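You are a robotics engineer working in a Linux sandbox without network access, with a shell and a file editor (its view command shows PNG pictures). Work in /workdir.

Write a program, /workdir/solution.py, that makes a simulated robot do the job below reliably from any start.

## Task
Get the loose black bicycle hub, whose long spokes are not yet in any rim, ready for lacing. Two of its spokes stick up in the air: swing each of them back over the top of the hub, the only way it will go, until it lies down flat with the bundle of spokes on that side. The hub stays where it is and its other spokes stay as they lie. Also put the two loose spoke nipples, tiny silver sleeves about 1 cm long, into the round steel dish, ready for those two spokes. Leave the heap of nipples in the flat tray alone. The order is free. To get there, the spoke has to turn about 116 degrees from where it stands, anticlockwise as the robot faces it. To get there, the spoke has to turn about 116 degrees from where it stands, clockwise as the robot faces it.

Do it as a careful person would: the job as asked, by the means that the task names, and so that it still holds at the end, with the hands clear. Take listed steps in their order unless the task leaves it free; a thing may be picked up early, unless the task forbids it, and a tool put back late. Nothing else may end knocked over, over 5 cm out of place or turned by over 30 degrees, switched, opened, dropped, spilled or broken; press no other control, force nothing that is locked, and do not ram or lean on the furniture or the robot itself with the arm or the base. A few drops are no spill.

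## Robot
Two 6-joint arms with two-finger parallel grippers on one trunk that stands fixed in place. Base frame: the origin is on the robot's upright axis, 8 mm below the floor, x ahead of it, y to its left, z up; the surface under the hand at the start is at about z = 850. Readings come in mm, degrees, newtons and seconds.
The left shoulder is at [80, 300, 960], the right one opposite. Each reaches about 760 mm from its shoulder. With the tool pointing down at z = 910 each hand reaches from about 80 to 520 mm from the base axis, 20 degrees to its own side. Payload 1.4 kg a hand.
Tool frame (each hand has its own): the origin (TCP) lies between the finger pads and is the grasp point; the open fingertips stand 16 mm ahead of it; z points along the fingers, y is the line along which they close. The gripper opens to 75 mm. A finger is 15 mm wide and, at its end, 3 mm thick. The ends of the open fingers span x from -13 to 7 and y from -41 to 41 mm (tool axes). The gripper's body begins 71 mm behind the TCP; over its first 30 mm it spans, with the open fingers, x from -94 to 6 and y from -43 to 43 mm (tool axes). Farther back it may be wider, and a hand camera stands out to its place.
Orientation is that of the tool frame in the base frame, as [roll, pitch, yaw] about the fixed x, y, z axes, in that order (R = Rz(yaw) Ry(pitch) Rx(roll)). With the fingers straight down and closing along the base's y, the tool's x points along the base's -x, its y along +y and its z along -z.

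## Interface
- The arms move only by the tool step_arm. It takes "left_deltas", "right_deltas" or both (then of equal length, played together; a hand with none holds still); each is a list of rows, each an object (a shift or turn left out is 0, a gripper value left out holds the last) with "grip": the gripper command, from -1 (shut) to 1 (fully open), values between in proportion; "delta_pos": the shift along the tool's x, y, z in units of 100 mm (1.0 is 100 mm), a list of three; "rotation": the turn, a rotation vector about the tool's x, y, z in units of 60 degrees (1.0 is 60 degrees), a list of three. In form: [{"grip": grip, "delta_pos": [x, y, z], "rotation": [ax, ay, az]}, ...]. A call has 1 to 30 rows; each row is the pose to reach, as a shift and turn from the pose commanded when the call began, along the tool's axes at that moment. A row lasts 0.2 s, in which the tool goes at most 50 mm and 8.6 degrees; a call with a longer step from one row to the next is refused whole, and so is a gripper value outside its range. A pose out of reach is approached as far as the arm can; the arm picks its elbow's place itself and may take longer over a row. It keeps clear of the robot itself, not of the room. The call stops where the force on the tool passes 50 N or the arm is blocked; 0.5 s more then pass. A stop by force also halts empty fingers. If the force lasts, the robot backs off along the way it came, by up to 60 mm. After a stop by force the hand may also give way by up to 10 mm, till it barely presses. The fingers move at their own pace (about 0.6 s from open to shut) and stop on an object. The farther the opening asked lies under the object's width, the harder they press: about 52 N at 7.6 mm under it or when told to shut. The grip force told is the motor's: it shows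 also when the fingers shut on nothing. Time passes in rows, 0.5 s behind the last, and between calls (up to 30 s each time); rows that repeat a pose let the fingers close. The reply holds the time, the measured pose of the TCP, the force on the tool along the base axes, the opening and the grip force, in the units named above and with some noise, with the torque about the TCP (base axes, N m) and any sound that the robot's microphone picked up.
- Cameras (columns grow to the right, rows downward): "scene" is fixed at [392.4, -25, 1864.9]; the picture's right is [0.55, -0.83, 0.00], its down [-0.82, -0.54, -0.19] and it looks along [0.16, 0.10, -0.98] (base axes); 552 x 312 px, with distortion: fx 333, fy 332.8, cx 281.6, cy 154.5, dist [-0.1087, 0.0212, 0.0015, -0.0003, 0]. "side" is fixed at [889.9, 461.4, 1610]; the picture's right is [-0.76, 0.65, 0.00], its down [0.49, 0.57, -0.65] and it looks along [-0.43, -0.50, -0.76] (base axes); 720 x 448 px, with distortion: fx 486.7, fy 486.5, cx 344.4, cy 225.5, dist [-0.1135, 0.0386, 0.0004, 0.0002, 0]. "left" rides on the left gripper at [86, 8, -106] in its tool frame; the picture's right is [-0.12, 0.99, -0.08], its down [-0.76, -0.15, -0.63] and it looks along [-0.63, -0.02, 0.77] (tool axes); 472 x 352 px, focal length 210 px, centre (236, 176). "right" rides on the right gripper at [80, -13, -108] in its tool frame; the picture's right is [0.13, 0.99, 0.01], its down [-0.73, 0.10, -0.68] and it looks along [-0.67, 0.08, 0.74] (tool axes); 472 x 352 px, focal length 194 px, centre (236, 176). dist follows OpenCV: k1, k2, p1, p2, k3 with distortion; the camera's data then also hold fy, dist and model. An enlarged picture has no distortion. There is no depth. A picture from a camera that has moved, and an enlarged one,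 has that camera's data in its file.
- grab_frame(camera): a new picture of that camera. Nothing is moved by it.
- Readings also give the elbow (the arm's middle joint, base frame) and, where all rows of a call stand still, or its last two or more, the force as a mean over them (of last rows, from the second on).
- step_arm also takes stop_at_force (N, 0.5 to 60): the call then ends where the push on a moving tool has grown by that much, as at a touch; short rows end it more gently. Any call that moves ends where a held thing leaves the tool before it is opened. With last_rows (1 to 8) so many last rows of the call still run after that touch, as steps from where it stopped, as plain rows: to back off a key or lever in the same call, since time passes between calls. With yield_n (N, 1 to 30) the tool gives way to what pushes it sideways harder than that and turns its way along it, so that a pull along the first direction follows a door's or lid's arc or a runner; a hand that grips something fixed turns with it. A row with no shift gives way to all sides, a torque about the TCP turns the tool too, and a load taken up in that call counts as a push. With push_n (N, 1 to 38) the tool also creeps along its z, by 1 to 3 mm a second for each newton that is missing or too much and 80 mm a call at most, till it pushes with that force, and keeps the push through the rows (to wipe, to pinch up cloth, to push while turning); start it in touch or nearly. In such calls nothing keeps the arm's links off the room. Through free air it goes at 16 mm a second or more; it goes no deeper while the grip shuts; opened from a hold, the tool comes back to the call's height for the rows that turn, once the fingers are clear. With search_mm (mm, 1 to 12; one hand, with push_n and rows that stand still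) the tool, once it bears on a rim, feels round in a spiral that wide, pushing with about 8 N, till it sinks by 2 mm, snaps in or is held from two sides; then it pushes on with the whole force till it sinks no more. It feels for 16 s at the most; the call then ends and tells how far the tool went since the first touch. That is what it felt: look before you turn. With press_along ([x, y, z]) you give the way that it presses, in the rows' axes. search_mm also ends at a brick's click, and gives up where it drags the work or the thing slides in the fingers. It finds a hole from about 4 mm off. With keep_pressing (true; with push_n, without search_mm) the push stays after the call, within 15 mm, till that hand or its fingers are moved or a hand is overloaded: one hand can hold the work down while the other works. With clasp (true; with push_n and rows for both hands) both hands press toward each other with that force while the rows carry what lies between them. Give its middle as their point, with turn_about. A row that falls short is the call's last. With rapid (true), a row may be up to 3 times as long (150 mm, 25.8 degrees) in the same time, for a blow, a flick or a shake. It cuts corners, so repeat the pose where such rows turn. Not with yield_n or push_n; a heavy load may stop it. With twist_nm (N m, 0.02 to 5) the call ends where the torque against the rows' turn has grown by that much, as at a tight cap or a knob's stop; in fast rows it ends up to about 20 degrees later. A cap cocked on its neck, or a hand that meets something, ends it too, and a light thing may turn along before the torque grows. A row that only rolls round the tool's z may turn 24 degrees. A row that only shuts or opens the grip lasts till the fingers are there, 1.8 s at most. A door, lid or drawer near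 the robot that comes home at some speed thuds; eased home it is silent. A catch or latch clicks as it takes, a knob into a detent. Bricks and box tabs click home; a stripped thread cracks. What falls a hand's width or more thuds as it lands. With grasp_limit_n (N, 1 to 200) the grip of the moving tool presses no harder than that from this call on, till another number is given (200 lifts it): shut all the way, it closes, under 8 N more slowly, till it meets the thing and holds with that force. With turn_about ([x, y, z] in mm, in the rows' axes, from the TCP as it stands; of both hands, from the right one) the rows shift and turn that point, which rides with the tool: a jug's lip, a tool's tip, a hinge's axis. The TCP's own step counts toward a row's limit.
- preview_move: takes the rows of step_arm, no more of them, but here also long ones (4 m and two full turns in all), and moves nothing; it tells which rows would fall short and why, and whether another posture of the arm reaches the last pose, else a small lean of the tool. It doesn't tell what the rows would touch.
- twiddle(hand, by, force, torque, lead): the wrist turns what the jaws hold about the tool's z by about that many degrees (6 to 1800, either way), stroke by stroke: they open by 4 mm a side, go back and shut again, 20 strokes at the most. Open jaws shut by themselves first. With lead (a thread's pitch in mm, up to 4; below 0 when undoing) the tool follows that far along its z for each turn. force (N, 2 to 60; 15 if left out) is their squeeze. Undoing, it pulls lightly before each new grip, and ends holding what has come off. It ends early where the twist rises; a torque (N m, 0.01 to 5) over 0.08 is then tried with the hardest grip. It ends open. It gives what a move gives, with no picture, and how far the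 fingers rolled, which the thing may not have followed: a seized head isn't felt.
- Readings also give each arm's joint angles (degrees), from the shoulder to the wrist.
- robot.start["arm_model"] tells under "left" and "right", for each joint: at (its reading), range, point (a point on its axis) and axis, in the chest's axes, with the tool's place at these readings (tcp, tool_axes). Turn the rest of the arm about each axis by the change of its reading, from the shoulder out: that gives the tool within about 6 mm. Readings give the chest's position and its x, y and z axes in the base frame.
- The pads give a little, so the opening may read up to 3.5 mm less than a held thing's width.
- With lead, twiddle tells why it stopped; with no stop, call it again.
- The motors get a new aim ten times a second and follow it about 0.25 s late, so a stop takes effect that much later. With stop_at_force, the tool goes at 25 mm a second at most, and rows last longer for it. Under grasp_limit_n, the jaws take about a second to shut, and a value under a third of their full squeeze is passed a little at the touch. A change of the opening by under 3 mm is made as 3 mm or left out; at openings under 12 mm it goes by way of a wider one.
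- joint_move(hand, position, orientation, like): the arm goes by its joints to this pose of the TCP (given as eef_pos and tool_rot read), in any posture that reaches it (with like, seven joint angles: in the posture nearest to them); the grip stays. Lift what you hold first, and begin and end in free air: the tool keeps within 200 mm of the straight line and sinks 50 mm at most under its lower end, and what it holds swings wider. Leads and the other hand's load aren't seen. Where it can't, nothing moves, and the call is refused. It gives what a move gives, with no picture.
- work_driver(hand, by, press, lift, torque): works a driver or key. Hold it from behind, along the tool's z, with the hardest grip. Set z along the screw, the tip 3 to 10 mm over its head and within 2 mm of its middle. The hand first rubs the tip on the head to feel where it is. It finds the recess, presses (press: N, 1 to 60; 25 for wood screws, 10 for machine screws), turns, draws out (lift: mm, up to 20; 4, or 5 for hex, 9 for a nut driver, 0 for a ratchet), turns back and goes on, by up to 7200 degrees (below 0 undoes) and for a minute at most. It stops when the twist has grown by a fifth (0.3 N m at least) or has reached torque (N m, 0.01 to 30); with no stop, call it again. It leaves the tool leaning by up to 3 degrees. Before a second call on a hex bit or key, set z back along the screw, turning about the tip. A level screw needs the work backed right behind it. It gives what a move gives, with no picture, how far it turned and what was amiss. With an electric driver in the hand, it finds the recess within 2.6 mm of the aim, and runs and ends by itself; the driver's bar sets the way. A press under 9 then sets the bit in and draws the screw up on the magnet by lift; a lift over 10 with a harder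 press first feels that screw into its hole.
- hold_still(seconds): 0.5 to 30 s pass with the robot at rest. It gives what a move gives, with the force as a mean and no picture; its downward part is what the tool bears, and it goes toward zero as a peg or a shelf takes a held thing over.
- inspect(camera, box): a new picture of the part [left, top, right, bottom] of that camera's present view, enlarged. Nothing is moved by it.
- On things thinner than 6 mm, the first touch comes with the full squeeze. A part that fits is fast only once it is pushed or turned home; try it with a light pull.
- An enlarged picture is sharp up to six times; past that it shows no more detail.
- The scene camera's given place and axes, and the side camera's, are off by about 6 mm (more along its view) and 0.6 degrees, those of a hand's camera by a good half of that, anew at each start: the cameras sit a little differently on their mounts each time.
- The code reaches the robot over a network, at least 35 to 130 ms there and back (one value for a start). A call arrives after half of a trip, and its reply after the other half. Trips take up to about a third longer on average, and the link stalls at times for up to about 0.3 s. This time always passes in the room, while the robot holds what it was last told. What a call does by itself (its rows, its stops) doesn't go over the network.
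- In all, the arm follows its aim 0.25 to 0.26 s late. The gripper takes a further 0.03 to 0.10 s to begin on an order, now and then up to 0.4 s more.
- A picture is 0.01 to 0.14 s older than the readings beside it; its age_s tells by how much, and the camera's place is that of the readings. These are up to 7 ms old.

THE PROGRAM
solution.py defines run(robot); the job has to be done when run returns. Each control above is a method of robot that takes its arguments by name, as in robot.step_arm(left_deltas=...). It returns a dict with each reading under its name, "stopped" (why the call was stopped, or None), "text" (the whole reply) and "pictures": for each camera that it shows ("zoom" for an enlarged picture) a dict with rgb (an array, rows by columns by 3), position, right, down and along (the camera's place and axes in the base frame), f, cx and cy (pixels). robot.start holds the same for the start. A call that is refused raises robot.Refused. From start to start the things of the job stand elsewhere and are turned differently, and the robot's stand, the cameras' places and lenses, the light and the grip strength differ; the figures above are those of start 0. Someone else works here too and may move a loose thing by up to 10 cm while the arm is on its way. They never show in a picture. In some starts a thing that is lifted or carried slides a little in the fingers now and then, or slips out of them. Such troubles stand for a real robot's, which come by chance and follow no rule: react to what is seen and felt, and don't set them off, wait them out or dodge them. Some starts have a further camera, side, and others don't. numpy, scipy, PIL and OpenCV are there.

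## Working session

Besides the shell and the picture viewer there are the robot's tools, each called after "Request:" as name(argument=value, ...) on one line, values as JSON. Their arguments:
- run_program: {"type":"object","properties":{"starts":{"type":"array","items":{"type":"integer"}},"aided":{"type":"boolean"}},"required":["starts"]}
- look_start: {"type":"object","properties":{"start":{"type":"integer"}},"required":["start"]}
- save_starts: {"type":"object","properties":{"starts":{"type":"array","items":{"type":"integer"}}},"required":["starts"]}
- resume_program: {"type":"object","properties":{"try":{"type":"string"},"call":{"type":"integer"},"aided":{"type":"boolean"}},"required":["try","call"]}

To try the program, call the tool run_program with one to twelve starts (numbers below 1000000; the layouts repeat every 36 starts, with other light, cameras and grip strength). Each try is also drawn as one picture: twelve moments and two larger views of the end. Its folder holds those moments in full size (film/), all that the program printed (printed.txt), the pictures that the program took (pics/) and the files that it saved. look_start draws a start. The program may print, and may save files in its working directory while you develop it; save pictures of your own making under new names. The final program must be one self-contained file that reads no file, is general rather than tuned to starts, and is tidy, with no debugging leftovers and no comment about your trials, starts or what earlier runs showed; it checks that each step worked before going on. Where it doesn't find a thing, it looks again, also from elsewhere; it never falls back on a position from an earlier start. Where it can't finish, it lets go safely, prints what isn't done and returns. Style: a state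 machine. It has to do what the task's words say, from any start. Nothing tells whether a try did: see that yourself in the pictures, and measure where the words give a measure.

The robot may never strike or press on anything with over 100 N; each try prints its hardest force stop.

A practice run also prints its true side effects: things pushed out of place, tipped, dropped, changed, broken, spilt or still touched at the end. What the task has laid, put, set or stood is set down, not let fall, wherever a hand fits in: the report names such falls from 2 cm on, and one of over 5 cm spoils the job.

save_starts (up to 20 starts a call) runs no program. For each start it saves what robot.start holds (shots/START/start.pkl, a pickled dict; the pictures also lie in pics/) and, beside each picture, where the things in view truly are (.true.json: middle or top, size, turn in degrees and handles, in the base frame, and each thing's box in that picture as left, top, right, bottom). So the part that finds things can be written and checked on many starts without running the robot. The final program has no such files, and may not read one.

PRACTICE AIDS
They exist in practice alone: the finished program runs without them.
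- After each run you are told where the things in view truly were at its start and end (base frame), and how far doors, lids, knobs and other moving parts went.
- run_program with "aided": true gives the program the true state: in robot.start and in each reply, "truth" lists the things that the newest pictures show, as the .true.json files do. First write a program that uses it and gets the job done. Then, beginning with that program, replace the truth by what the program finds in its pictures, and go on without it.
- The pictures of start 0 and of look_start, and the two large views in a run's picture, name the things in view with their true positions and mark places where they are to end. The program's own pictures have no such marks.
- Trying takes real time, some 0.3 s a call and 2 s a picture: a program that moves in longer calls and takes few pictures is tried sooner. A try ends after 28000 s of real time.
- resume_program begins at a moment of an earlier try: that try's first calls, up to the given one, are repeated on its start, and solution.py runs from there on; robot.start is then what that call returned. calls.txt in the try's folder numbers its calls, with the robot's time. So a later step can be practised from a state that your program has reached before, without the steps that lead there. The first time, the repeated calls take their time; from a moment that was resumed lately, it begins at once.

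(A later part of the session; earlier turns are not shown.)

Request:
run_program(starts=[180003,613207,28844,951736,377015,144962,806491,59310,492158,233873,718529,665104])

```text
start 180003: the program ran to its end; ended at 314 s after 174 calls; force stops 0; side effects: none; picture: runs/022_start180003/film.png
truly, at the start (base frame, mm): spoke middle [723.0, -43.0, 1003.0], turned to -131.8 degrees (shut -132.0, open 132.0); spoke middle [668.0, 35.0, 996.0], turned to 131.8 degrees (shut -132.0, open 132.0); spoke nipple middle [512.0, -138.0, 847.0], turned -86.0 degrees; steel parts dish middle [451.0, 1.0, 868.0], turned -73.0 degrees; spoke middle [588.0, 119.0, 871.0], turned to 61.5 degrees (shut -132.0, open 132.0); spoke middle [603.0, 137.0, 864.0], turned to 17.8 degrees (shut -132.0, open 132.0); spoke middle [622.0, -152.0, 874.0], turned to -102.4 degrees (shut -132.0, open 132.0); spoke middle [635.0, -171.0, 871.0], turned to -60.9 degrees (shut -132.0, open 132.0); spoke middle [625.0, 142.0, 856.0], turned to -25.9 degrees (shut -132.0, open 132.0); spoke middle [647.0, -183.0, 864.0], turned to -17.7 degrees (shut -132.0, open 132.0); spoke middle [658.0, -182.0, 857.0], turned to 26.2 degrees (shut -132.0, open 132.0); spoke middle [646.0, 133.0, 853.0], turned to -68.9 degrees (shut -132.0, open 132.0); spoke middle [662.0, 149.0, 862.0], turned to -5.2 degrees (shut -132.0, open 132.0); spoke middle [659.0, 142.0, 855.0], turned to -48.1 degrees (shut -132.0, open 132.0); spoke middle [665.0, 146.0, 870.0], turned to 38.1 degrees (shut -132.0, open 132.0); spoke middle [670.0, -169.0, 853.0], turned to 68.7 degrees (shut -132.0, open 132.0)
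truly, at the end (base frame, mm): spoke middle [717.0, 153.0, 860.0], turned to -15.8 degrees (shut -132.0, open 132.0); spoke middle [684.0, -183.0, 862.0], turned to 4.9 degrees (shut -132.0, open 132.0); spoke nipple middle [440.0, 28.0, 862.0], turned -75.0 degrees; steel parts dish middle [436.0, 49.0, 868.0], turned -73.0 degrees; spoke nipple middle [452.0, 64.0, 862.0], turned -108.0 degrees
truly, parts that move: spoke turns from -132 (shut) to 132 (open) degrees: -131.8 at the start, -131.8 to -131.8 on the way, -131.8 at the end; spoke turns from -132 (shut) to 132 (open) degrees: 131.8 at the start, 131.8 to 131.8 on the way, 131.8 at the end; spoke turns from -132 (shut) to 132 (open) degrees: 61.5 at the start, 61.5 to 61.5 on the way, 61.5 at the end; spoke turns from -132 (shut) to 132 (open) degrees: 17.8 at the start, 17.8 to 17.8 on the way, 17.8 at the end; spoke turns from -132 (shut) to 132 (open) degrees: -102.4 at the start, -102.4 to -102.4 on the way, -102.4 at the end; spoke turns from -132 (shut) to 132 (open) degrees: -60.9 at the start, -60.9 to -60.9 on the way, -60.9 at the end; spoke turns from -132 (shut) to 132 (open) degrees: -25.9 at the start, -25.9 to -25.9 on the way, -25.9 at the end; spoke turns from -132 (shut) to 132 (open) degrees: -17.7 at the start, -17.8 to -17.7 on the way, -17.8 at the end
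Both spokes lie flat and both nipples are in the dish.

start 613207: the program ran to its end; ended at 303 s after 194 calls; force stops 0; side effects: none; picture: runs/022_start613207/film.png
truly, at the start (base frame, mm): spoke middle [700.0, 11.0, 961.0], turned to -131.8 degrees (shut -132.0, open 132.0); spoke middle [652.0, 91.0, 954.0], turned to 131.8 degrees (shut -132.0, open 132.0); spoke nipple middle [488.0, -66.0, 809.0], turned -90.0 degrees; steel parts dish middle [402.0, 70.0, 830.0], turned 68.0 degrees; spoke middle [580.0, 178.0, 832.0], turned to 61.5 degrees (shut -132.0, open 132.0); spoke middle [596.0, 194.0, 826.0], turned to 17.8 degrees (shut -132.0, open 132.0); spoke middle [617.0, 197.0, 818.0], turned to -25.8 degrees (shut -132.0, open 132.0); spoke middle [637.0, 188.0, 815.0], turned to -68.9 degrees (shut -132.0, open 132.0); spoke middle [654.0, 202.0, 824.0], turned to -5.2 degrees (shut -132.0, open 132.0); spoke middle [651.0, 195.0, 817.0], turned to -48.0 degrees (shut -132.0, open 132.0); spoke middle [656.0, 198.0, 831.0], turned to 38.1 degrees (shut -132.0, open 132.0); spoke middle [648.0, 180.0, 814.0], turned to -89.2 degrees (shut -132.0, open 132.0); spoke middle [659.0, 185.0, 837.0], turned to 80.3 degrees (shut -132.0, open 132.0); spoke middle [606.0, -107.0, 833.0], turned to -60.9 degrees (shut -132.0, open 132.0); spoke middle [617.0, -119.0, 826.0], turned to -17.7 degrees (shut -132.0, open 132.0); spoke middle [595.0, -88.0, 835.0], turned to -102.4 degrees (shut -132.0, open 132.0)
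truly, at the end (base frame, mm): spoke middle [704.0, 202.0, 822.0], turned to -15.8 degrees (shut -132.0, open 132.0); spoke middle [655.0, -122.0, 824.0], turned to 4.9 degrees (shut -132.0, open 132.0); spoke nipple middle [419.0, 59.0, 824.0], turned -100.0 degrees; steel parts dish middle [402.0, 70.0, 830.0], turned 68.0 degrees; spoke nipple middle [408.0, 99.0, 824.0], turned -112.0 degrees; rear axle nut middle [368.0, -654.0, 811.0], turned -68.0 degrees
truly, parts that move: spoke turns from -132 (shut) to 132 (open) degrees: -131.8 at the start, -131.8 to -15.8 on the way, -15.8 at the end; spoke turns from -132 (shut) to 132 (open) degrees: 131.8 at the start, 4.9 to 131.8 on the way, 4.9 at the end; spoke turns from -132 (shut) to 132 (open) degrees: 61.5 at the start, 61.5 to 61.7 on the way, 61.7 at the end; spoke turns from -132 (shut) to 132 (open) degrees: 17.8 at the start, 17.8 to 18 on the way, 18 at the end; spoke turns from -132 (shut) to 132 (open) degrees: -25.8 at the start, -25.8 to -25.8 on the way, -25.8 at the end; spoke turns from -132 (shut) to 132 (open) degrees: -68.9 at the start, -68.9 to -68.7 on the way, -68.7 at the end; spoke turns from -132 (shut) to 132 (open) degrees: -5.2 at the start, -5.2 to -5 on the way, -5 at the end; spoke turns from -132 (shut) to 132 (open) degrees: -48 at the start, -48 to -47.8 on the way, -47.8 at the end
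Both spokes lie flat and both nipples are in the dish.

start 28844: the program ran to its end; ended at 252 s after 159 calls; force stops 0; side effects: none; picture: runs/022_start28844/film.png
truly, at the start (base frame, mm): spoke middle [592.0, 68.0, 864.0], turned to -131.8 degrees (shut -132.0, open 132.0); spoke middle [541.0, 135.0, 857.0], turned to 131.8 degrees (shut -132.0, open 132.0); spoke nipple middle [416.0, -42.0, 728.0], turned -84.0 degrees; steel parts dish middle [388.0, 82.0, 744.0], turned -154.0 degrees; spoke middle [469.0, 205.0, 749.0], turned to 61.5 degrees (shut -132.0, open 132.0); spoke middle [482.0, 221.0, 742.0], turned to 17.8 degrees (shut -132.0, open 132.0); spoke middle [500.0, 226.0, 735.0], turned to -25.8 degrees (shut -132.0, open 132.0); spoke middle [539.0, 219.0, 752.0], turned to 80.3 degrees (shut -132.0, open 132.0); spoke middle [535.0, 231.0, 748.0], turned to 38.1 degrees (shut -132.0, open 132.0); spoke middle [519.0, 219.0, 733.0], turned to -68.9 degrees (shut -132.0, open 132.0); spoke middle [532.0, 234.0, 741.0], turned to -5.2 degrees (shut -132.0, open 132.0); spoke middle [530.0, 227.0, 734.0], turned to -48.1 degrees (shut -132.0, open 132.0); spoke middle [529.0, 213.0, 732.0], turned to -89.2 degrees (shut -132.0, open 132.0); spoke middle [507.0, -30.0, 751.0], turned to -102.4 degrees (shut -132.0, open 132.0); spoke middle [519.0, -46.0, 749.0], turned to -60.9 degrees (shut -132.0, open 132.0); spoke middle [567.0, 226.0, 751.0], turned to 69.9 degrees (shut -132.0, open 132.0)
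truly, at the end (base frame, mm): spoke middle [581.0, 239.0, 739.0], turned to -15.8 degrees (shut -132.0, open 132.0); spoke middle [567.0, -53.0, 741.0], turned to 4.9 degrees (shut -132.0, open 132.0); spoke nipple middle [388.0, 57.0, 740.0], turned -78.0 degrees; steel parts dish middle [388.0, 82.0, 744.0], turned -154.0 degrees; spoke nipple middle [395.0, 100.0, 740.0], turned -103.0 degrees; rear axle nut middle [345.0, -560.0, 730.0], turned -68.0 degrees; spoke middle [469.0, 205.0, 749.0], turned to 61.7 degrees (shut -132.0, open 132.0); spoke middle [482.0, 221.0, 743.0], turned to 18.0 degrees (shut -132.0, open 132.0); spoke middle [500.0, 226.0, 736.0], turned to -25.6 degrees (shut -132.0, open 132.0)
truly, parts that move: spoke turns from -132 (shut) to 132 (open) degrees: -131.8 at the start, -131.8 to -131.8 on the way, -131.8 at the end; spoke turns from -132 (shut) to 132 (open) degrees: 131.8 at the start, 131.8 to 131.8 on the way, 131.8 at the end; spoke turns from -132 (shut) to 132 (open) degrees: 61.5 at the start, 61.5 to 61.5 on the way, 61.5 at the end; spoke turns from -132 (shut) to 132 (open) degrees: 17.8 at the start, 17.8 to 18 on the way, 18 at the end; spoke turns from -132 (shut) to 132 (open) degrees: -25.8 at the start, -25.8 to -25.8 on the way, -25.8 at the end; spoke turns from -132 (shut) to 132 (open) degrees: 80.3 at the start, 80.3 to 80.3 on the way, 80.3 at the end; spoke turns from -132 (shut) to 132 (open) degrees: 38.1 at the start, 38.1 to 38.1 on the way, 38.1 at the end; spoke turns from -132 (shut) to 132 (open) degrees: -68.9 at the start, -68.9 to -68.9 on the way, -68.9 at the end
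Both spokes lie flat and both nipples are in the dish.

start 951736: the program ran to its end; ended at 275 s after 176 calls; force stops 0; side effects: none; picture: runs/022_start951736/film.png
truly, at the start (base frame, mm): spoke middle [622.0, 48.0, 871.0], turned to -131.8 degrees (shut -132.0, open 132.0); spoke middle [572.0, 115.0, 864.0], turned to 131.8 degrees (shut -132.0, open 132.0); steel parts dish middle [339.0, 72.0, 751.0], turned 96.0 degrees; spoke middle [500.0, 185.0, 755.0], turned to 61.5 degrees (shut -132.0, open 132.0); spoke middle [513.0, 201.0, 749.0], turned to 17.8 degrees (shut -132.0, open 132.0); spoke middle [531.0, 206.0, 742.0], turned to -25.8 degrees (shut -132.0, open 132.0); spoke middle [570.0, 199.0, 759.0], turned to 80.3 degrees (shut -132.0, open 132.0); spoke middle [566.0, 211.0, 754.0], turned to 38.1 degrees (shut -132.0, open 132.0); spoke middle [550.0, 200.0, 739.0], turned to -68.9 degrees (shut -132.0, open 132.0); spoke middle [563.0, 214.0, 747.0], turned to -5.2 degrees (shut -132.0, open 132.0); spoke middle [561.0, 207.0, 741.0], turned to -48.0 degrees (shut -132.0, open 132.0); spoke middle [560.0, 193.0, 739.0], turned to -89.2 degrees (shut -132.0, open 132.0); spoke middle [598.0, 206.0, 758.0], turned to 69.9 degrees (shut -132.0, open 132.0); spoke middle [537.0, -50.0, 758.0], turned to -102.4 degrees (shut -132.0, open 132.0); spoke middle [601.0, 216.0, 753.0], turned to 27.3 degrees (shut -132.0, open 132.0); spoke middle [549.0, -66.0, 755.0], turned to -60.9 degrees (shut -132.0, open 132.0)
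truly, at the end (base frame, mm): spoke middle [607.0, 218.0, 746.0], turned to -15.7 degrees (shut -132.0, open 132.0); spoke middle [592.0, -75.0, 748.0], turned to 4.9 degrees (shut -132.0, open 132.0); spoke nipple middle [344.0, 44.0, 747.0], turned -64.0 degrees; steel parts dish middle [338.0, 72.0, 751.0], turned 96.0 degrees; spoke nipple middle [350.0, 85.0, 747.0], turned -84.0 degrees; rear axle nut middle [393.0, -593.0, 736.0], turned -99.0 degrees
truly, parts that move: spoke turns from -132 (shut) to 132 (open) degrees: -131.8 at the start, -131.8 to -131.8 on the way, -131.8 at the end; spoke turns from -132 (shut) to 132 (open) degrees: 131.8 at the start, 131.8 to 131.8 on the way, 131.8 at the end; spoke turns from -132 (shut) to 132 (open) degrees: 61.5 at the start, 61.5 to 61.7 on the way, 61.7 at the end; spoke turns from -132 (shut) to 132 (open) degrees: 17.8 at the start, 17.8 to 17.8 on the way, 17.8 at the end; spoke turns from -132 (shut) to 132 (open) degrees: -25.8 at the start, -25.8 to -25.8 on the way, -25.8 at the end; spoke turns from -132 (shut) to 132 (open) degrees: 80.3 at the start, 80.3 to 80.3 on the way, 80.3 at the end; spoke turns from -132 (shut) to 132 (open) degrees: 38.1 at the start, 38.1 to 38.1 on the way, 38.1 at the end; spoke turns from -132 (shut) to 132 (open) degrees: -68.9 at the start, -68.9 to -68.9 on the way, -68.9 at the end
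Both spokes lie flat and both nipples are in the dish.

start 377015: the program ran to its end; ended at 304 s after 178 calls; force stops 0; side effects: none; picture: runs/022_start377015/film.png
truly, at the start (base frame, mm): spoke middle [718.0, -29.0, 993.0], turned to -131.8 degrees (shut -132.0, open 132.0); spoke middle [660.0, 47.0, 985.0], turned to 131.8 degrees (shut -132.0, open 132.0); steel parts dish middle [450.0, -29.0, 858.0], turned 98.0 degrees; spoke nipple middle [493.0, 124.0, 837.0], turned -83.0 degrees; spoke middle [592.0, 145.0, 854.0], turned to 17.8 degrees (shut -132.0, open 132.0); spoke middle [577.0, 127.0, 861.0], turned to 61.5 degrees (shut -132.0, open 132.0); spoke middle [613.0, 151.0, 846.0], turned to -25.9 degrees (shut -132.0, open 132.0); spoke middle [623.0, -141.0, 864.0], turned to -102.4 degrees (shut -132.0, open 132.0); spoke middle [636.0, -159.0, 861.0], turned to -60.9 degrees (shut -132.0, open 132.0); spoke middle [648.0, -170.0, 854.0], turned to -17.7 degrees (shut -132.0, open 132.0); spoke middle [634.0, 143.0, 843.0], turned to -68.9 degrees (shut -132.0, open 132.0); spoke middle [649.0, 160.0, 852.0], turned to -5.2 degrees (shut -132.0, open 132.0); spoke middle [647.0, 152.0, 845.0], turned to -48.1 degrees (shut -132.0, open 132.0); spoke middle [652.0, 156.0, 860.0], turned to 38.1 degrees (shut -132.0, open 132.0); spoke middle [659.0, -168.0, 848.0], turned to 26.2 degrees (shut -132.0, open 132.0); spoke middle [646.0, 136.0, 842.0], turned to -89.2 degrees (shut -132.0, open 132.0)
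truly, at the end (base frame, mm): spoke middle [712.0, 166.0, 851.0], turned to -15.8 degrees (shut -132.0, open 132.0); spoke middle [694.0, -167.0, 853.0], turned to 4.8 degrees (shut -132.0, open 132.0); spoke nipple middle [463.0, -49.0, 853.0], turned -75.0 degrees; steel parts dish middle [450.0, -29.0, 858.0], turned 98.0 degrees; spoke nipple middle [455.0, -6.0, 853.0], turned -94.0 degrees
truly, parts that move: spoke turns from -132 (shut) to 132 (open) degrees: -131.8 at the start, -131.8 to -131.8 on the way, -131.8 at the end; spoke turns from -132 (shut) to 132 (open) degrees: 131.8 at the start, 4.8 to 131.8 on the way, 4.8 at the end; spoke turns from -132 (shut) to 132 (open) degrees: 17.8 at the start, 17.8 to 17.8 on the way, 17.8 at the end; spoke turns from -132 (shut) to 132 (open) degrees: 61.5 at the start, 61.5 to 61.5 on the way, 61.5 at the end; spoke turns from -132 (shut) to 132 (open) degrees: -25.9 at the start, -25.9 to -25.6 on the way, -25.6 at the end; spoke turns from -132 (shut) to 132 (open) degrees: -102.4 at the start, -102.5 to -102.4 on the way, -102.5 at the end; spoke turns from -132 (shut) to 132 (open) degrees: -60.9 at the start, -60.9 to -60.9 on the way, -60.9 at the end; spoke turns from -132 (shut) to 132 (open) degrees: -17.7 at the start, -17.7 to -17.7 on the way, -17.7 at the end
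Both spokes lie flat and both nipples are in the dish.

start 144962: the program ran to its end; ended at 223 s after 154 calls; force stops 0; side effects: none; picture: runs/022_start144962/film.png
truly, at the start (base frame, mm): spoke middle [571.0, -7.0, 881.0], turned to -131.8 degrees (shut -132.0, open 132.0); spoke middle [532.0, 69.0, 875.0], turned to 131.8 degrees (shut -132.0, open 132.0); steel parts dish middle [356.0, 28.0, 758.0], turned -18.0 degrees; rear axle nut middle [240.0, -569.0, 744.0], turned -54.0 degrees; front axle nut middle [301.0, -633.0, 744.0], turned -122.0 degrees; spoke middle [471.0, 153.0, 763.0], turned to 61.4 degrees (shut -132.0, open 132.0); spoke key middle [378.0, -640.0, 744.0], turned -84.0 degrees; reflector bag middle [516.0, -470.0, 769.0], turned -94.0 degrees; spoke middle [487.0, 167.0, 757.0], turned to 17.8 degrees (shut -132.0, open 132.0); spoke middle [506.0, 169.0, 750.0], turned to -25.9 degrees (shut -132.0, open 132.0); spoke middle [544.0, 155.0, 767.0], turned to 80.2 degrees (shut -132.0, open 132.0); spoke middle [524.0, 159.0, 747.0], turned to -68.9 degrees (shut -132.0, open 132.0); spoke middle [542.0, 167.0, 762.0], turned to 38.1 degrees (shut -132.0, open 132.0); spanner middle [311.0, -713.0, 743.0], turned -5.0 degrees; spoke middle [540.0, 171.0, 755.0], turned to -5.2 degrees (shut -132.0, open 132.0); spoke middle [534.0, 151.0, 746.0], turned to -89.2 degrees (shut -132.0, open 132.0)
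truly, at the end (base frame, mm): spoke middle [586.0, 167.0, 754.0], turned to -15.8 degrees (shut -132.0, open 132.0); spoke middle [521.0, -126.0, 755.0], turned to 4.8 degrees (shut -132.0, open 132.0); spoke nipple middle [362.0, 9.0, 754.0], turned -83.0 degrees; steel parts dish middle [356.0, 28.0, 758.0], turned -18.0 degrees; spoke nipple middle [362.0, 46.0, 754.0], turned -96.0 degrees; rear axle nut middle [240.0, -569.0, 744.0], turned -54.0 degrees; reflector bag middle [516.0, -470.0, 769.0], turned -94.0 degrees
truly, parts that move: spoke turns from -132 (shut) to 132 (open) degrees: -131.8 at the start, -131.8 to -131.8 on the way, -131.8 at the end; spoke turns from -132 (shut) to 132 (open) degrees: 131.8 at the start, 131.8 to 131.8 on the way, 131.8 at the end; spoke turns from -132 (shut) to 132 (open) degrees: 61.4 at the start, 61.4 to 61.4 on the way, 61.4 at the end; spoke turns from -132 (shut) to 132 (open) degrees: 17.8 at the start, 17.8 to 17.8 on the way, 17.8 at the end; spoke turns from -132 (shut) to 132 (open) degrees: -25.9 at the start, -25.9 to -25.9 on the way, -25.9 at the end; spoke turns from -132 (shut) to 132 (open) degrees: 80.2 at the start, 80.2 to 80.2 on the way, 80.2 at the end; spoke turns from -132 (shut) to 132 (open) degrees: -68.9 at the start, -68.9 to -68.9 on the way, -68.9 at the end; spoke turns from -132 (shut) to 132 (open) degrees: 38.1 at the start, 38.1 to 38.1 on the way, 38.1 at the end
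Both spokes lie flat and both nipples are in the dish.

start 806491: the program ran to its end; ended at 268 s after 166 calls; force stops 0; side effects: none; picture: runs/022_start806491/film.png
truly, at the start (base frame, mm): spoke middle [700.0, 11.0, 961.0], turned to -131.8 degrees (shut -132.0, open 132.0); spoke middle [652.0, 91.0, 954.0], turned to 131.8 degrees (shut -132.0, open 132.0); spoke nipple middle [488.0, -66.0, 809.0], turned -90.0 degrees; steel parts dish middle [402.0, 70.0, 830.0], turned 68.0 degrees; spoke middle [580.0, 178.0, 832.0], turned to 61.5 degrees (shut -132.0, open 132.0); spoke middle [596.0, 194.0, 826.0], turned to 17.8 degrees (shut -132.0, open 132.0); spoke middle [617.0, 197.0, 818.0], turned to -25.9 degrees (shut -132.0, open 132.0); spoke middle [637.0, 188.0, 815.0], turned to -68.9 degrees (shut -132.0, open 132.0); spoke middle [654.0, 202.0, 824.0], turned to -5.2 degrees (shut -132.0, open 132.0); spoke middle [651.0, 195.0, 817.0], turned to -48.1 degrees (shut -132.0, open 132.0); spoke middle [656.0, 198.0, 831.0], turned to 38.1 degrees (shut -132.0, open 132.0); spoke middle [648.0, 180.0, 814.0], turned to -89.2 degrees (shut -132.0, open 132.0); spoke middle [659.0, 185.0, 837.0], turned to 80.3 degrees (shut -132.0, open 132.0); spoke middle [606.0, -107.0, 833.0], turned to -60.9 degrees (shut -132.0, open 132.0); spoke middle [617.0, -119.0, 826.0], turned to -17.7 degrees (shut -132.0, open 132.0); spoke middle [595.0, -88.0, 835.0], turned to -102.4 degrees (shut -132.0, open 132.0)
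truly, at the end (base frame, mm): spoke middle [706.0, 202.0, 822.0], turned to -15.8 degrees (shut -132.0, open 132.0); spoke middle [656.0, -122.0, 824.0], turned to 4.9 degrees (shut -132.0, open 132.0); spoke nipple middle [425.0, -14.0, 824.0], turned -66.0 degrees; steel parts dish middle [418.0, -2.0, 830.0], turned 69.0 degrees; spoke nipple middle [426.0, 19.0, 824.0], turned -90.0 degrees; rear axle nut middle [368.0, -654.0, 811.0], turned -68.0 degrees
truly, parts that move: spoke turns from -132 (shut) to 132 (open) degrees: -131.8 at the start, -131.8 to -15.8 on the way, -15.8 at the end; spoke turns from -132 (shut) to 132 (open) degrees: 131.8 at the start, 4.9 to 131.8 on the way, 4.9 at the end; spoke turns from -132 (shut) to 132 (open) degrees: 61.5 at the start, 61.5 to 61.7 on the way, 61.7 at the end; spoke turns from -132 (shut) to 132 (open) degrees: 17.8 at the start, 17.8 to 17.8 on the way, 17.8 at the end; spoke turns from -132 (shut) to 132 (open) degrees: -25.9 at the start, -25.9 to -25.9 on the way, -25.9 at the end; spoke turns from -132 (shut) to 132 (open) degrees: -68.9 at the start, -68.9 to -68.7 on the way, -68.7 at the end; spoke turns from -132 (shut) to 132 (open) degrees: -5.2 at the start, -5.2 to -5 on the way, -5 at the end; spoke turns from -132 (shut) to 132 (open) degrees: -48.1 at the start, -48.1 to -47.8 on the way, -47.8 at the end
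Both spokes lie flat and both nipples are in the dish.

start 59310: the program ran to its end; ended at 266 s after 212 calls; force stops 0; side effects: none; picture: runs/022_start59310/film.png
truly, at the start (base frame, mm): spoke middle [643.0, 69.0, 869.0], turned to -131.8 degrees (shut -132.0, open 132.0); spoke middle [598.0, 139.0, 863.0], turned to 131.8 degrees (shut -132.0, open 132.0); steel parts dish middle [433.0, 86.0, 751.0], turned -164.0 degrees; spoke middle [532.0, 216.0, 754.0], turned to 61.4 degrees (shut -132.0, open 132.0); spoke middle [546.0, 230.0, 748.0], turned to 17.8 degrees (shut -132.0, open 132.0); spoke middle [565.0, 234.0, 741.0], turned to -25.9 degrees (shut -132.0, open 132.0); spoke middle [603.0, 224.0, 758.0], turned to 80.2 degrees (shut -132.0, open 132.0); spoke middle [583.0, 226.0, 738.0], turned to -68.9 degrees (shut -132.0, open 132.0); spoke middle [600.0, 236.0, 753.0], turned to 38.1 degrees (shut -132.0, open 132.0); spoke middle [598.0, 239.0, 746.0], turned to -5.2 degrees (shut -132.0, open 132.0); spoke middle [595.0, 232.0, 740.0], turned to -48.1 degrees (shut -132.0, open 132.0); spoke middle [593.0, 219.0, 737.0], turned to -89.2 degrees (shut -132.0, open 132.0); spoke middle [632.0, 228.0, 757.0], turned to 69.9 degrees (shut -132.0, open 132.0); spoke middle [635.0, 238.0, 751.0], turned to 27.3 degrees (shut -132.0, open 132.0); spoked rear hub middle [621.0, 95.0, 760.0], turned -89.0 degrees; spoke middle [642.0, 231.0, 739.0], turned to -58.6 degrees (shut -132.0, open 132.0)
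truly, at the end (base frame, mm): spoke middle [643.0, 240.0, 745.0], turned to -15.8 degrees (shut -132.0, open 132.0); spoke middle [606.0, -51.0, 746.0], turned to 4.8 degrees (shut -132.0, open 132.0); spoke nipple middle [403.0, 24.0, 747.0], turned -64.0 degrees; steel parts dish middle [394.0, 45.0, 751.0], turned -164.0 degrees; spoke nipple middle [400.0, 64.0, 747.0], turned -95.0 degrees; rear axle nut middle [369.0, -567.0, 735.0], turned -98.0 degrees; front axle nut middle [358.0, -617.0, 735.0], turned -134.0 degrees
truly, parts that move: spoke turns from -132 (shut) to 132 (open) degrees: -131.8 at the start, -131.8 to -131.8 on the way, -131.8 at the end; spoke turns from -132 (shut) to 132 (open) degrees: 131.8 at the start, 131.8 to 131.8 on the way, 131.8 at the end; spoke turns from -132 (shut) to 132 (open) degrees: 61.4 at the start, 61.4 to 61.4 on the way, 61.4 at the end; spoke turns from -132 (shut) to 132 (open) degrees: 17.8 at the start, 17.8 to 17.8 on the way, 17.8 at the end; spoke turns from -132 (shut) to 132 (open) degrees: -25.9 at the start, -25.9 to -25.9 on the way, -25.9 at the end; spoke turns from -132 (shut) to 132 (open) degrees: 80.2 at the start, 80.2 to 80.2 on the way, 80.2 at the end; spoke turns from -132 (shut) to 132 (open) degrees: -68.9 at the start, -68.9 to -68.7 on the way, -68.7 at the end; spoke turns from -132 (shut) to 132 (open) degrees: 38.1 at the start, 38.1 to 38.1 on the way, 38.1 at the end
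Both spokes lie flat and both nipples are in the dish.

start 492158: the program ran to its end; ended at 254 s after 167 calls; force stops 0; side effects: none; picture: runs/022_start492158/film.png
truly, at the start (base frame, mm): spoke middle [592.0, 82.0, 861.0], turned to -131.8 degrees (shut -132.0, open 132.0); spoke middle [547.0, 152.0, 855.0], turned to 131.8 degrees (shut -132.0, open 132.0); steel parts dish middle [328.0, 179.0, 741.0], turned 97.0 degrees; spoke middle [480.0, 229.0, 746.0], turned to 61.5 degrees (shut -132.0, open 132.0); spoke middle [494.0, 243.0, 739.0], turned to 17.8 degrees (shut -132.0, open 132.0); spoke middle [499.0, -9.0, 748.0], turned to -102.4 degrees (shut -132.0, open 132.0); spoke middle [513.0, 247.0, 732.0], turned to -25.8 degrees (shut -132.0, open 132.0); spoke middle [510.0, -26.0, 746.0], turned to -60.9 degrees (shut -132.0, open 132.0); spoke middle [532.0, 239.0, 730.0], turned to -68.9 degrees (shut -132.0, open 132.0); spoke middle [551.0, 237.0, 749.0], turned to 80.3 degrees (shut -132.0, open 132.0); spoke middle [548.0, 249.0, 745.0], turned to 38.1 degrees (shut -132.0, open 132.0); spoke middle [519.0, -36.0, 739.0], turned to -17.7 degrees (shut -132.0, open 132.0); spoke middle [546.0, 252.0, 738.0], turned to -5.2 degrees (shut -132.0, open 132.0); spoke middle [544.0, 246.0, 731.0], turned to -48.1 degrees (shut -132.0, open 132.0); spoke middle [541.0, 232.0, 729.0], turned to -89.2 degrees (shut -132.0, open 132.0); spoke middle [529.0, -36.0, 732.0], turned to 25.7 degrees (shut -132.0, open 132.0)
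truly, at the end (base frame, mm): spoke middle [591.0, 253.0, 736.0], turned to -15.8 degrees (shut -132.0, open 132.0); spoke middle [551.0, -38.0, 738.0], turned to 4.9 degrees (shut -132.0, open 132.0); spoke nipple middle [350.0, 80.0, 737.0], turned -86.0 degrees; steel parts dish middle [346.0, 97.0, 741.0], turned 97.0 degrees; spoke nipple middle [348.0, 119.0, 737.0], turned -95.0 degrees; rear axle nut middle [296.0, -588.0, 726.0], turned -62.0 degrees; spoke middle [480.0, 229.0, 746.0], turned to 61.7 degrees (shut -132.0, open 132.0); front axle nut middle [390.0, -571.0, 726.0], turned -83.0 degrees; spoke middle [494.0, 243.0, 740.0], turned to 18.1 degrees (shut -132.0, open 132.0)
truly, parts that move: spoke turns from -132 (shut) to 132 (open) degrees: -131.8 at the start, -131.8 to -15.8 on the way, -15.8 at the end; spoke turns from -132 (shut) to 132 (open) degrees: 131.8 at the start, 131.8 to 131.8 on the way, 131.8 at the end; spoke turns from -132 (shut) to 132 (open) degrees: 61.5 at the start, 61.5 to 61.5 on the way, 61.5 at the end; spoke turns from -132 (shut) to 132 (open) degrees: 17.8 at the start, 17.8 to 18.1 on the way, 18.1 at the end; spoke turns from -132 (shut) to 132 (open) degrees: -102.4 at the start, -102.4 to -102.4 on the way, -102.4 at the end; spoke turns from -132 (shut) to 132 (open) degrees: -25.8 at the start, -25.8 to -25.8 on the way, -25.8 at the end; spoke turns from -132 (shut) to 132 (open) degrees: -60.9 at the start, -60.9 to -60.9 on the way, -60.9 at the end; spoke turns from -132 (shut) to 132 (open) degrees: -68.9 at the start, -68.9 to -68.9 on the way, -68.9 at the end
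Both spokes lie flat and both nipples are in the dish.

start 233873: the program ran to its end; ended at 248 s after 173 calls; force stops 0; side effects: none; picture: runs/022_start233873/film.png
truly, at the start (base frame, mm): spoke middle [459.0, 383.0, 891.0], turned to -131.8 degrees (shut -132.0, open 132.0); spoke middle [377.0, 409.0, 884.0], turned to 131.8 degrees (shut -132.0, open 132.0); steel parts dish middle [230.0, 229.0, 768.0], turned -120.0 degrees; spoke middle [274.0, 424.0, 772.0], turned to 61.5 degrees (shut -132.0, open 132.0); spoke middle [275.0, 445.0, 765.0], turned to 17.8 degrees (shut -132.0, open 132.0); spoke middle [324.0, 478.0, 775.0], turned to 80.3 degrees (shut -132.0, open 132.0); spoke middle [288.0, 461.0, 758.0], turned to -25.9 degrees (shut -132.0, open 132.0); spoke middle [314.0, 486.0, 771.0], turned to 38.1 degrees (shut -132.0, open 132.0); spoke middle [307.0, 467.0, 755.0], turned to -68.9 degrees (shut -132.0, open 132.0); spoke middle [310.0, 487.0, 763.0], turned to -5.2 degrees (shut -132.0, open 132.0); spoked rear hub middle [425.0, 389.0, 778.0], turned -48.0 degrees; spoke middle [320.0, 468.0, 755.0], turned to -89.2 degrees (shut -132.0, open 132.0); spoke middle [344.0, 501.0, 775.0], turned to 69.9 degrees (shut -132.0, open 132.0); spoke middle [312.0, 480.0, 757.0], turned to -48.1 degrees (shut -132.0, open 132.0); spoke middle [340.0, 511.0, 769.0], turned to 27.3 degrees (shut -132.0, open 132.0); spoke middle [350.0, 510.0, 756.0], turned to -58.6 degrees (shut -132.0, open 132.0)
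truly, at the end (base frame, mm): spoke middle [349.0, 521.0, 762.0], turned to -15.8 degrees (shut -132.0, open 132.0); spoke middle [509.0, 263.0, 764.0], turned to 4.9 degrees (shut -132.0, open 132.0); spoke nipple middle [253.0, 215.0, 764.0], turned -18.0 degrees; steel parts dish middle [230.0, 229.0, 768.0], turned -120.0 degrees; spoke nipple middle [233.0, 252.0, 764.0], turned -60.0 degrees; spoke middle [274.0, 424.0, 772.0], turned to 61.7 degrees (shut -132.0, open 132.0); spoke middle [275.0, 445.0, 766.0], turned to 18.0 degrees (shut -132.0, open 132.0); spoke middle [324.0, 478.0, 776.0], turned to 80.5 degrees (shut -132.0, open 132.0); spoke middle [314.0, 486.0, 771.0], turned to 38.3 degrees (shut -132.0, open 132.0); spoke middle [288.0, 461.0, 758.0], turned to -25.6 degrees (shut -132.0, open 132.0); spoke middle [344.0, 501.0, 775.0], turned to 70.1 degrees (shut -132.0, open 132.0); spoke middle [310.0, 487.0, 764.0], turned to -5.0 degrees (shut -132.0, open 132.0); spoke middle [307.0, 467.0, 756.0], turned to -68.7 degrees (shut -132.0, open 132.0); spoke middle [312.0, 480.0, 757.0], turned to -47.8 degrees (shut -132.0, open 132.0); spoke middle [320.0, 468.0, 755.0], turned to -89.0 degrees (shut -132.0, open 132.0); spoke middle [340.0, 511.0, 769.0], turned to 27.5 degrees (shut -132.0, open 132.0)
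truly, parts that move: spoke turns from -132 (shut) to 132 (open) degrees: -131.8 at the start, -131.8 to -131.8 on the way, -131.8 at the end; spoke turns from -132 (shut) to 132 (open) degrees: 131.8 at the start, 4.8 to 131.8 on the way, 4.9 at the end; spoke turns from -132 (shut) to 132 (open) degrees: 61.5 at the start, 61.5 to 61.5 on the way, 61.5 at the end; spoke turns from -132 (shut) to 132 (open) degrees: 17.8 at the start, 17.8 to 17.8 on the way, 17.8 at the end; spoke turns from -132 (shut) to 132 (open) degrees: 80.3 at the start, 80.3 to 80.5 on the way, 80.5 at the end; spoke turns from -132 (shut) to 132 (open) degrees: -25.9 at the start, -25.9 to -25.9 on the way, -25.9 at the end; spoke turns from -132 (shut) to 132 (open) degrees: 38.1 at the start, 38.1 to 38.1 on the way, 38.1 at the end; spoke turns from -132 (shut) to 132 (open) degrees: -68.9 at the start, -68.9 to -68.9 on the way, -68.9 at the end
Both spokes lie flat and both nipples are in the dish.

start 718529: the program ran to its end; ended at 281 s after 181 calls; force stops 0; side effects: none; picture: runs/022_start718529/film.png
truly, at the start (base frame, mm): spoke middle [682.0, 7.0, 999.0], turned to -131.8 degrees (shut -132.0, open 132.0); spoke middle [639.0, 93.0, 992.0], turned to 131.8 degrees (shut -132.0, open 132.0); spoke nipple middle [459.0, -57.0, 843.0], turned -94.0 degrees; steel parts dish middle [379.0, 153.0, 864.0], turned -108.0 degrees; spoke middle [571.0, 187.0, 867.0], turned to 61.5 degrees (shut -132.0, open 132.0); spoke middle [589.0, 203.0, 860.0], turned to 17.8 degrees (shut -132.0, open 132.0); spoke middle [611.0, 205.0, 852.0], turned to -25.9 degrees (shut -132.0, open 132.0); spoke middle [587.0, -120.0, 860.0], turned to -17.7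 degrees (shut -132.0, open 132.0); spoke middle [631.0, 193.0, 848.0], turned to -68.9 degrees (shut -132.0, open 132.0); spoke middle [577.0, -107.0, 867.0], turned to -60.9 degrees (shut -132.0, open 132.0); spoke middle [598.0, -120.0, 853.0], turned to 26.2 degrees (shut -132.0, open 132.0); spoke middle [567.0, -87.0, 870.0], turned to -102.4 degrees (shut -132.0, open 132.0); spoke middle [649.0, 207.0, 858.0], turned to -5.2 degrees (shut -132.0, open 132.0); spoke middle [645.0, 200.0, 851.0], turned to -48.1 degrees (shut -132.0, open 132.0); spoke middle [651.0, 203.0, 866.0], turned to 38.1 degrees (shut -132.0, open 132.0); spoke middle [641.0, 184.0, 848.0], turned to -89.2 degrees (shut -132.0, open 132.0)
truly, at the end (base frame, mm): spoke middle [700.0, 203.0, 856.0], turned to -15.8 degrees (shut -132.0, open 132.0); spoke middle [633.0, -126.0, 858.0], turned to 4.8 degrees (shut -132.0, open 132.0); spoke nipple middle [374.0, 132.0, 858.0], turned -90.0 degrees; steel parts dish middle [379.0, 153.0, 864.0], turned -108.0 degrees; spoke nipple middle [401.0, 163.0, 858.0], turned -97.0 degrees; front axle nut middle [330.0, -693.0, 845.0], turned -94.0 degrees; rear axle nut middle [357.0, -702.0, 845.0], turned -44.0 degrees; reflector bag middle [616.0, -486.0, 873.0], turned -94.0 degrees; spoke key middle [461.0, -675.0, 845.0], turned -84.0 degrees; spoke middle [571.0, 187.0, 867.0], turned to 61.7 degrees (shut -132.0, open 132.0); spoke middle [589.0, 203.0, 860.0], turned to 18.0 degrees (shut -132.0, open 132.0)
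truly, parts that move: spoke turns from -132 (shut) to 132 (open) degrees: -131.8 at the start, -131.8 to -131.8 on the way, -131.8 at the end; spoke turns from -132 (shut) to 132 (open) degrees: 131.8 at the start, 131.8 to 131.8 on the way, 131.8 at the end; spoke turns from -132 (shut) to 132 (open) degrees: 61.5 at the start, 61.5 to 61.7 on the way, 61.7 at the end; spoke turns from -132 (shut) to 132 (open) degrees: 17.8 at the start, 17.8 to 17.8 on the way, 17.8 at the end; spoke turns from -132 (shut) to 132 (open) degrees: -25.9 at the start, -25.9 to -25.9 on the way, -25.9 at the end; spoke turns from -132 (shut) to 132 (open) degrees: -17.7 at the start, -17.7 to -17.7 on the way, -17.7 at the end; spoke turns from -132 (shut) to 132 (open) degrees: -68.9 at the start, -68.9 to -68.9 on the way, -68.9 at the end; spoke turns from -132 (shut) to 132 (open) degrees: -60.9 at the start, -60.9 to -60.9 on the way, -60.9 at the end
Both spokes lie flat and both nipples are in the dish.

start 665104: the program ran to its end; ended at 264 s after 166 calls; force stops 0; side effects: none; picture: runs/022_start665104/film.png
truly, at the start (base frame, mm): spoke middle [622.0, 48.0, 871.0], turned to -131.8 degrees (shut -132.0, open 132.0); spoke middle [572.0, 114.0, 864.0], turned to 131.8 degrees (shut -132.0, open 132.0); steel parts dish middle [339.0, 72.0, 751.0], turned 96.0 degrees; spoke middle [500.0, 185.0, 755.0], turned to 61.5 degrees (shut -132.0, open 132.0); spoke middle [513.0, 201.0, 749.0], turned to 17.8 degrees (shut -132.0, open 132.0); spoke middle [531.0, 206.0, 742.0], turned to -25.8 degrees (shut -132.0, open 132.0); spoke middle [537.0, -50.0, 758.0], turned to -102.4 degrees (shut -132.0, open 132.0); spoke middle [570.0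, 199.0, 759.0], turned to 80.3 degrees (shut -132.0, open 132.0); spoke middle [566.0, 211.0, 754.0], turned to 38.1 degrees (shut -132.0, open 132.0); spoke middle [550.0, 199.0, 739.0], turned to -68.9 degrees (shut -132.0, open 132.0); spoke middle [549.0, -66.0, 755.0], turned to -60.8 degrees (shut -132.0, open 132.0); spoke middle [563.0, 214.0, 747.0], turned to -5.2 degrees (shut -132.0, open 132.0); spoke middle [561.0, 207.0, 741.0], turned to -48.0 degrees (shut -132.0, open 132.0); spoke middle [560.0, 193.0, 739.0], turned to -89.2 degrees (shut -132.0, open 132.0); spoke middle [559.0, -75.0, 749.0], turned to -17.7 degrees (shut -132.0, open 132.0); spoke middle [598.0, 206.0, 758.0], turned to 69.9 degrees (shut -132.0, open 132.0)
truly, at the end (base frame, mm): spoke middle [610.0, 218.0, 746.0], turned to -15.8 degrees (shut -132.0, open 132.0); spoke middle [597.0, -74.0, 748.0], turned to 4.9 degrees (shut -132.0, open 132.0); spoke nipple middle [388.0, 60.0, 747.0], turned -90.0 degrees; steel parts dish middle [392.0, 83.0, 751.0], turned 98.0 degrees; spoke nipple middle [397.0, 101.0, 747.0], turned -104.0 degrees; rear axle nut middle [393.0, -593.0, 736.0], turned -99.0 degrees
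truly, parts that move: spoke turns from -132 (shut) to 132 (open) degrees: -131.8 at the start, -131.8 to -131.8 on the way, -131.8 at the end; spoke turns from -132 (shut) to 132 (open) degrees: 131.8 at the start, 131.8 to 131.8 on the way, 131.8 at the end; spoke turns from -132 (shut) to 132 (open) degrees: 61.5 at the start, 61.5 to 61.7 on the way, 61.7 at the end; spoke turns from -132 (shut) to 132 (open) degrees: 17.8 at the start, 17.8 to 17.8 on the way, 17.8 at the end; spoke turns from -132 (shut) to 132 (open) degrees: -25.8 at the start, -25.8 to -25.8 on the way, -25.8 at the end; spoke turns from -132 (shut) to 132 (open) degrees: -102.4 at the start, -102.4 to -102.4 on the way, -102.4 at the end; spoke turns from -132 (shut) to 132 (open) degrees: 80.3 at the start, 80.3 to 80.3 on the way, 80.3 at the end; spoke turns from -132 (shut) to 132 (open) degrees: 38.1 at the start, 38.1 to 38.1 on the way, 38.1 at the end
Both spokes lie flat and both nipples are in the dish.
```

```bash
cd /workdir && cmp solution.py final_v2.py && echo "identical to tested build" && python3 -m py_compile solution.py && echo compiles && wc -l solution.py && grep -nE "open\(|truth|pickle|imwrite|imread|np\.load|np\.save" solution.py; ls -d */ | head -50
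```

```text
identical to tested build
compiles
1635 solution.py
__pycache__/
pics/
runs/
shots/
src/
src_run014/
start0/
v/
```

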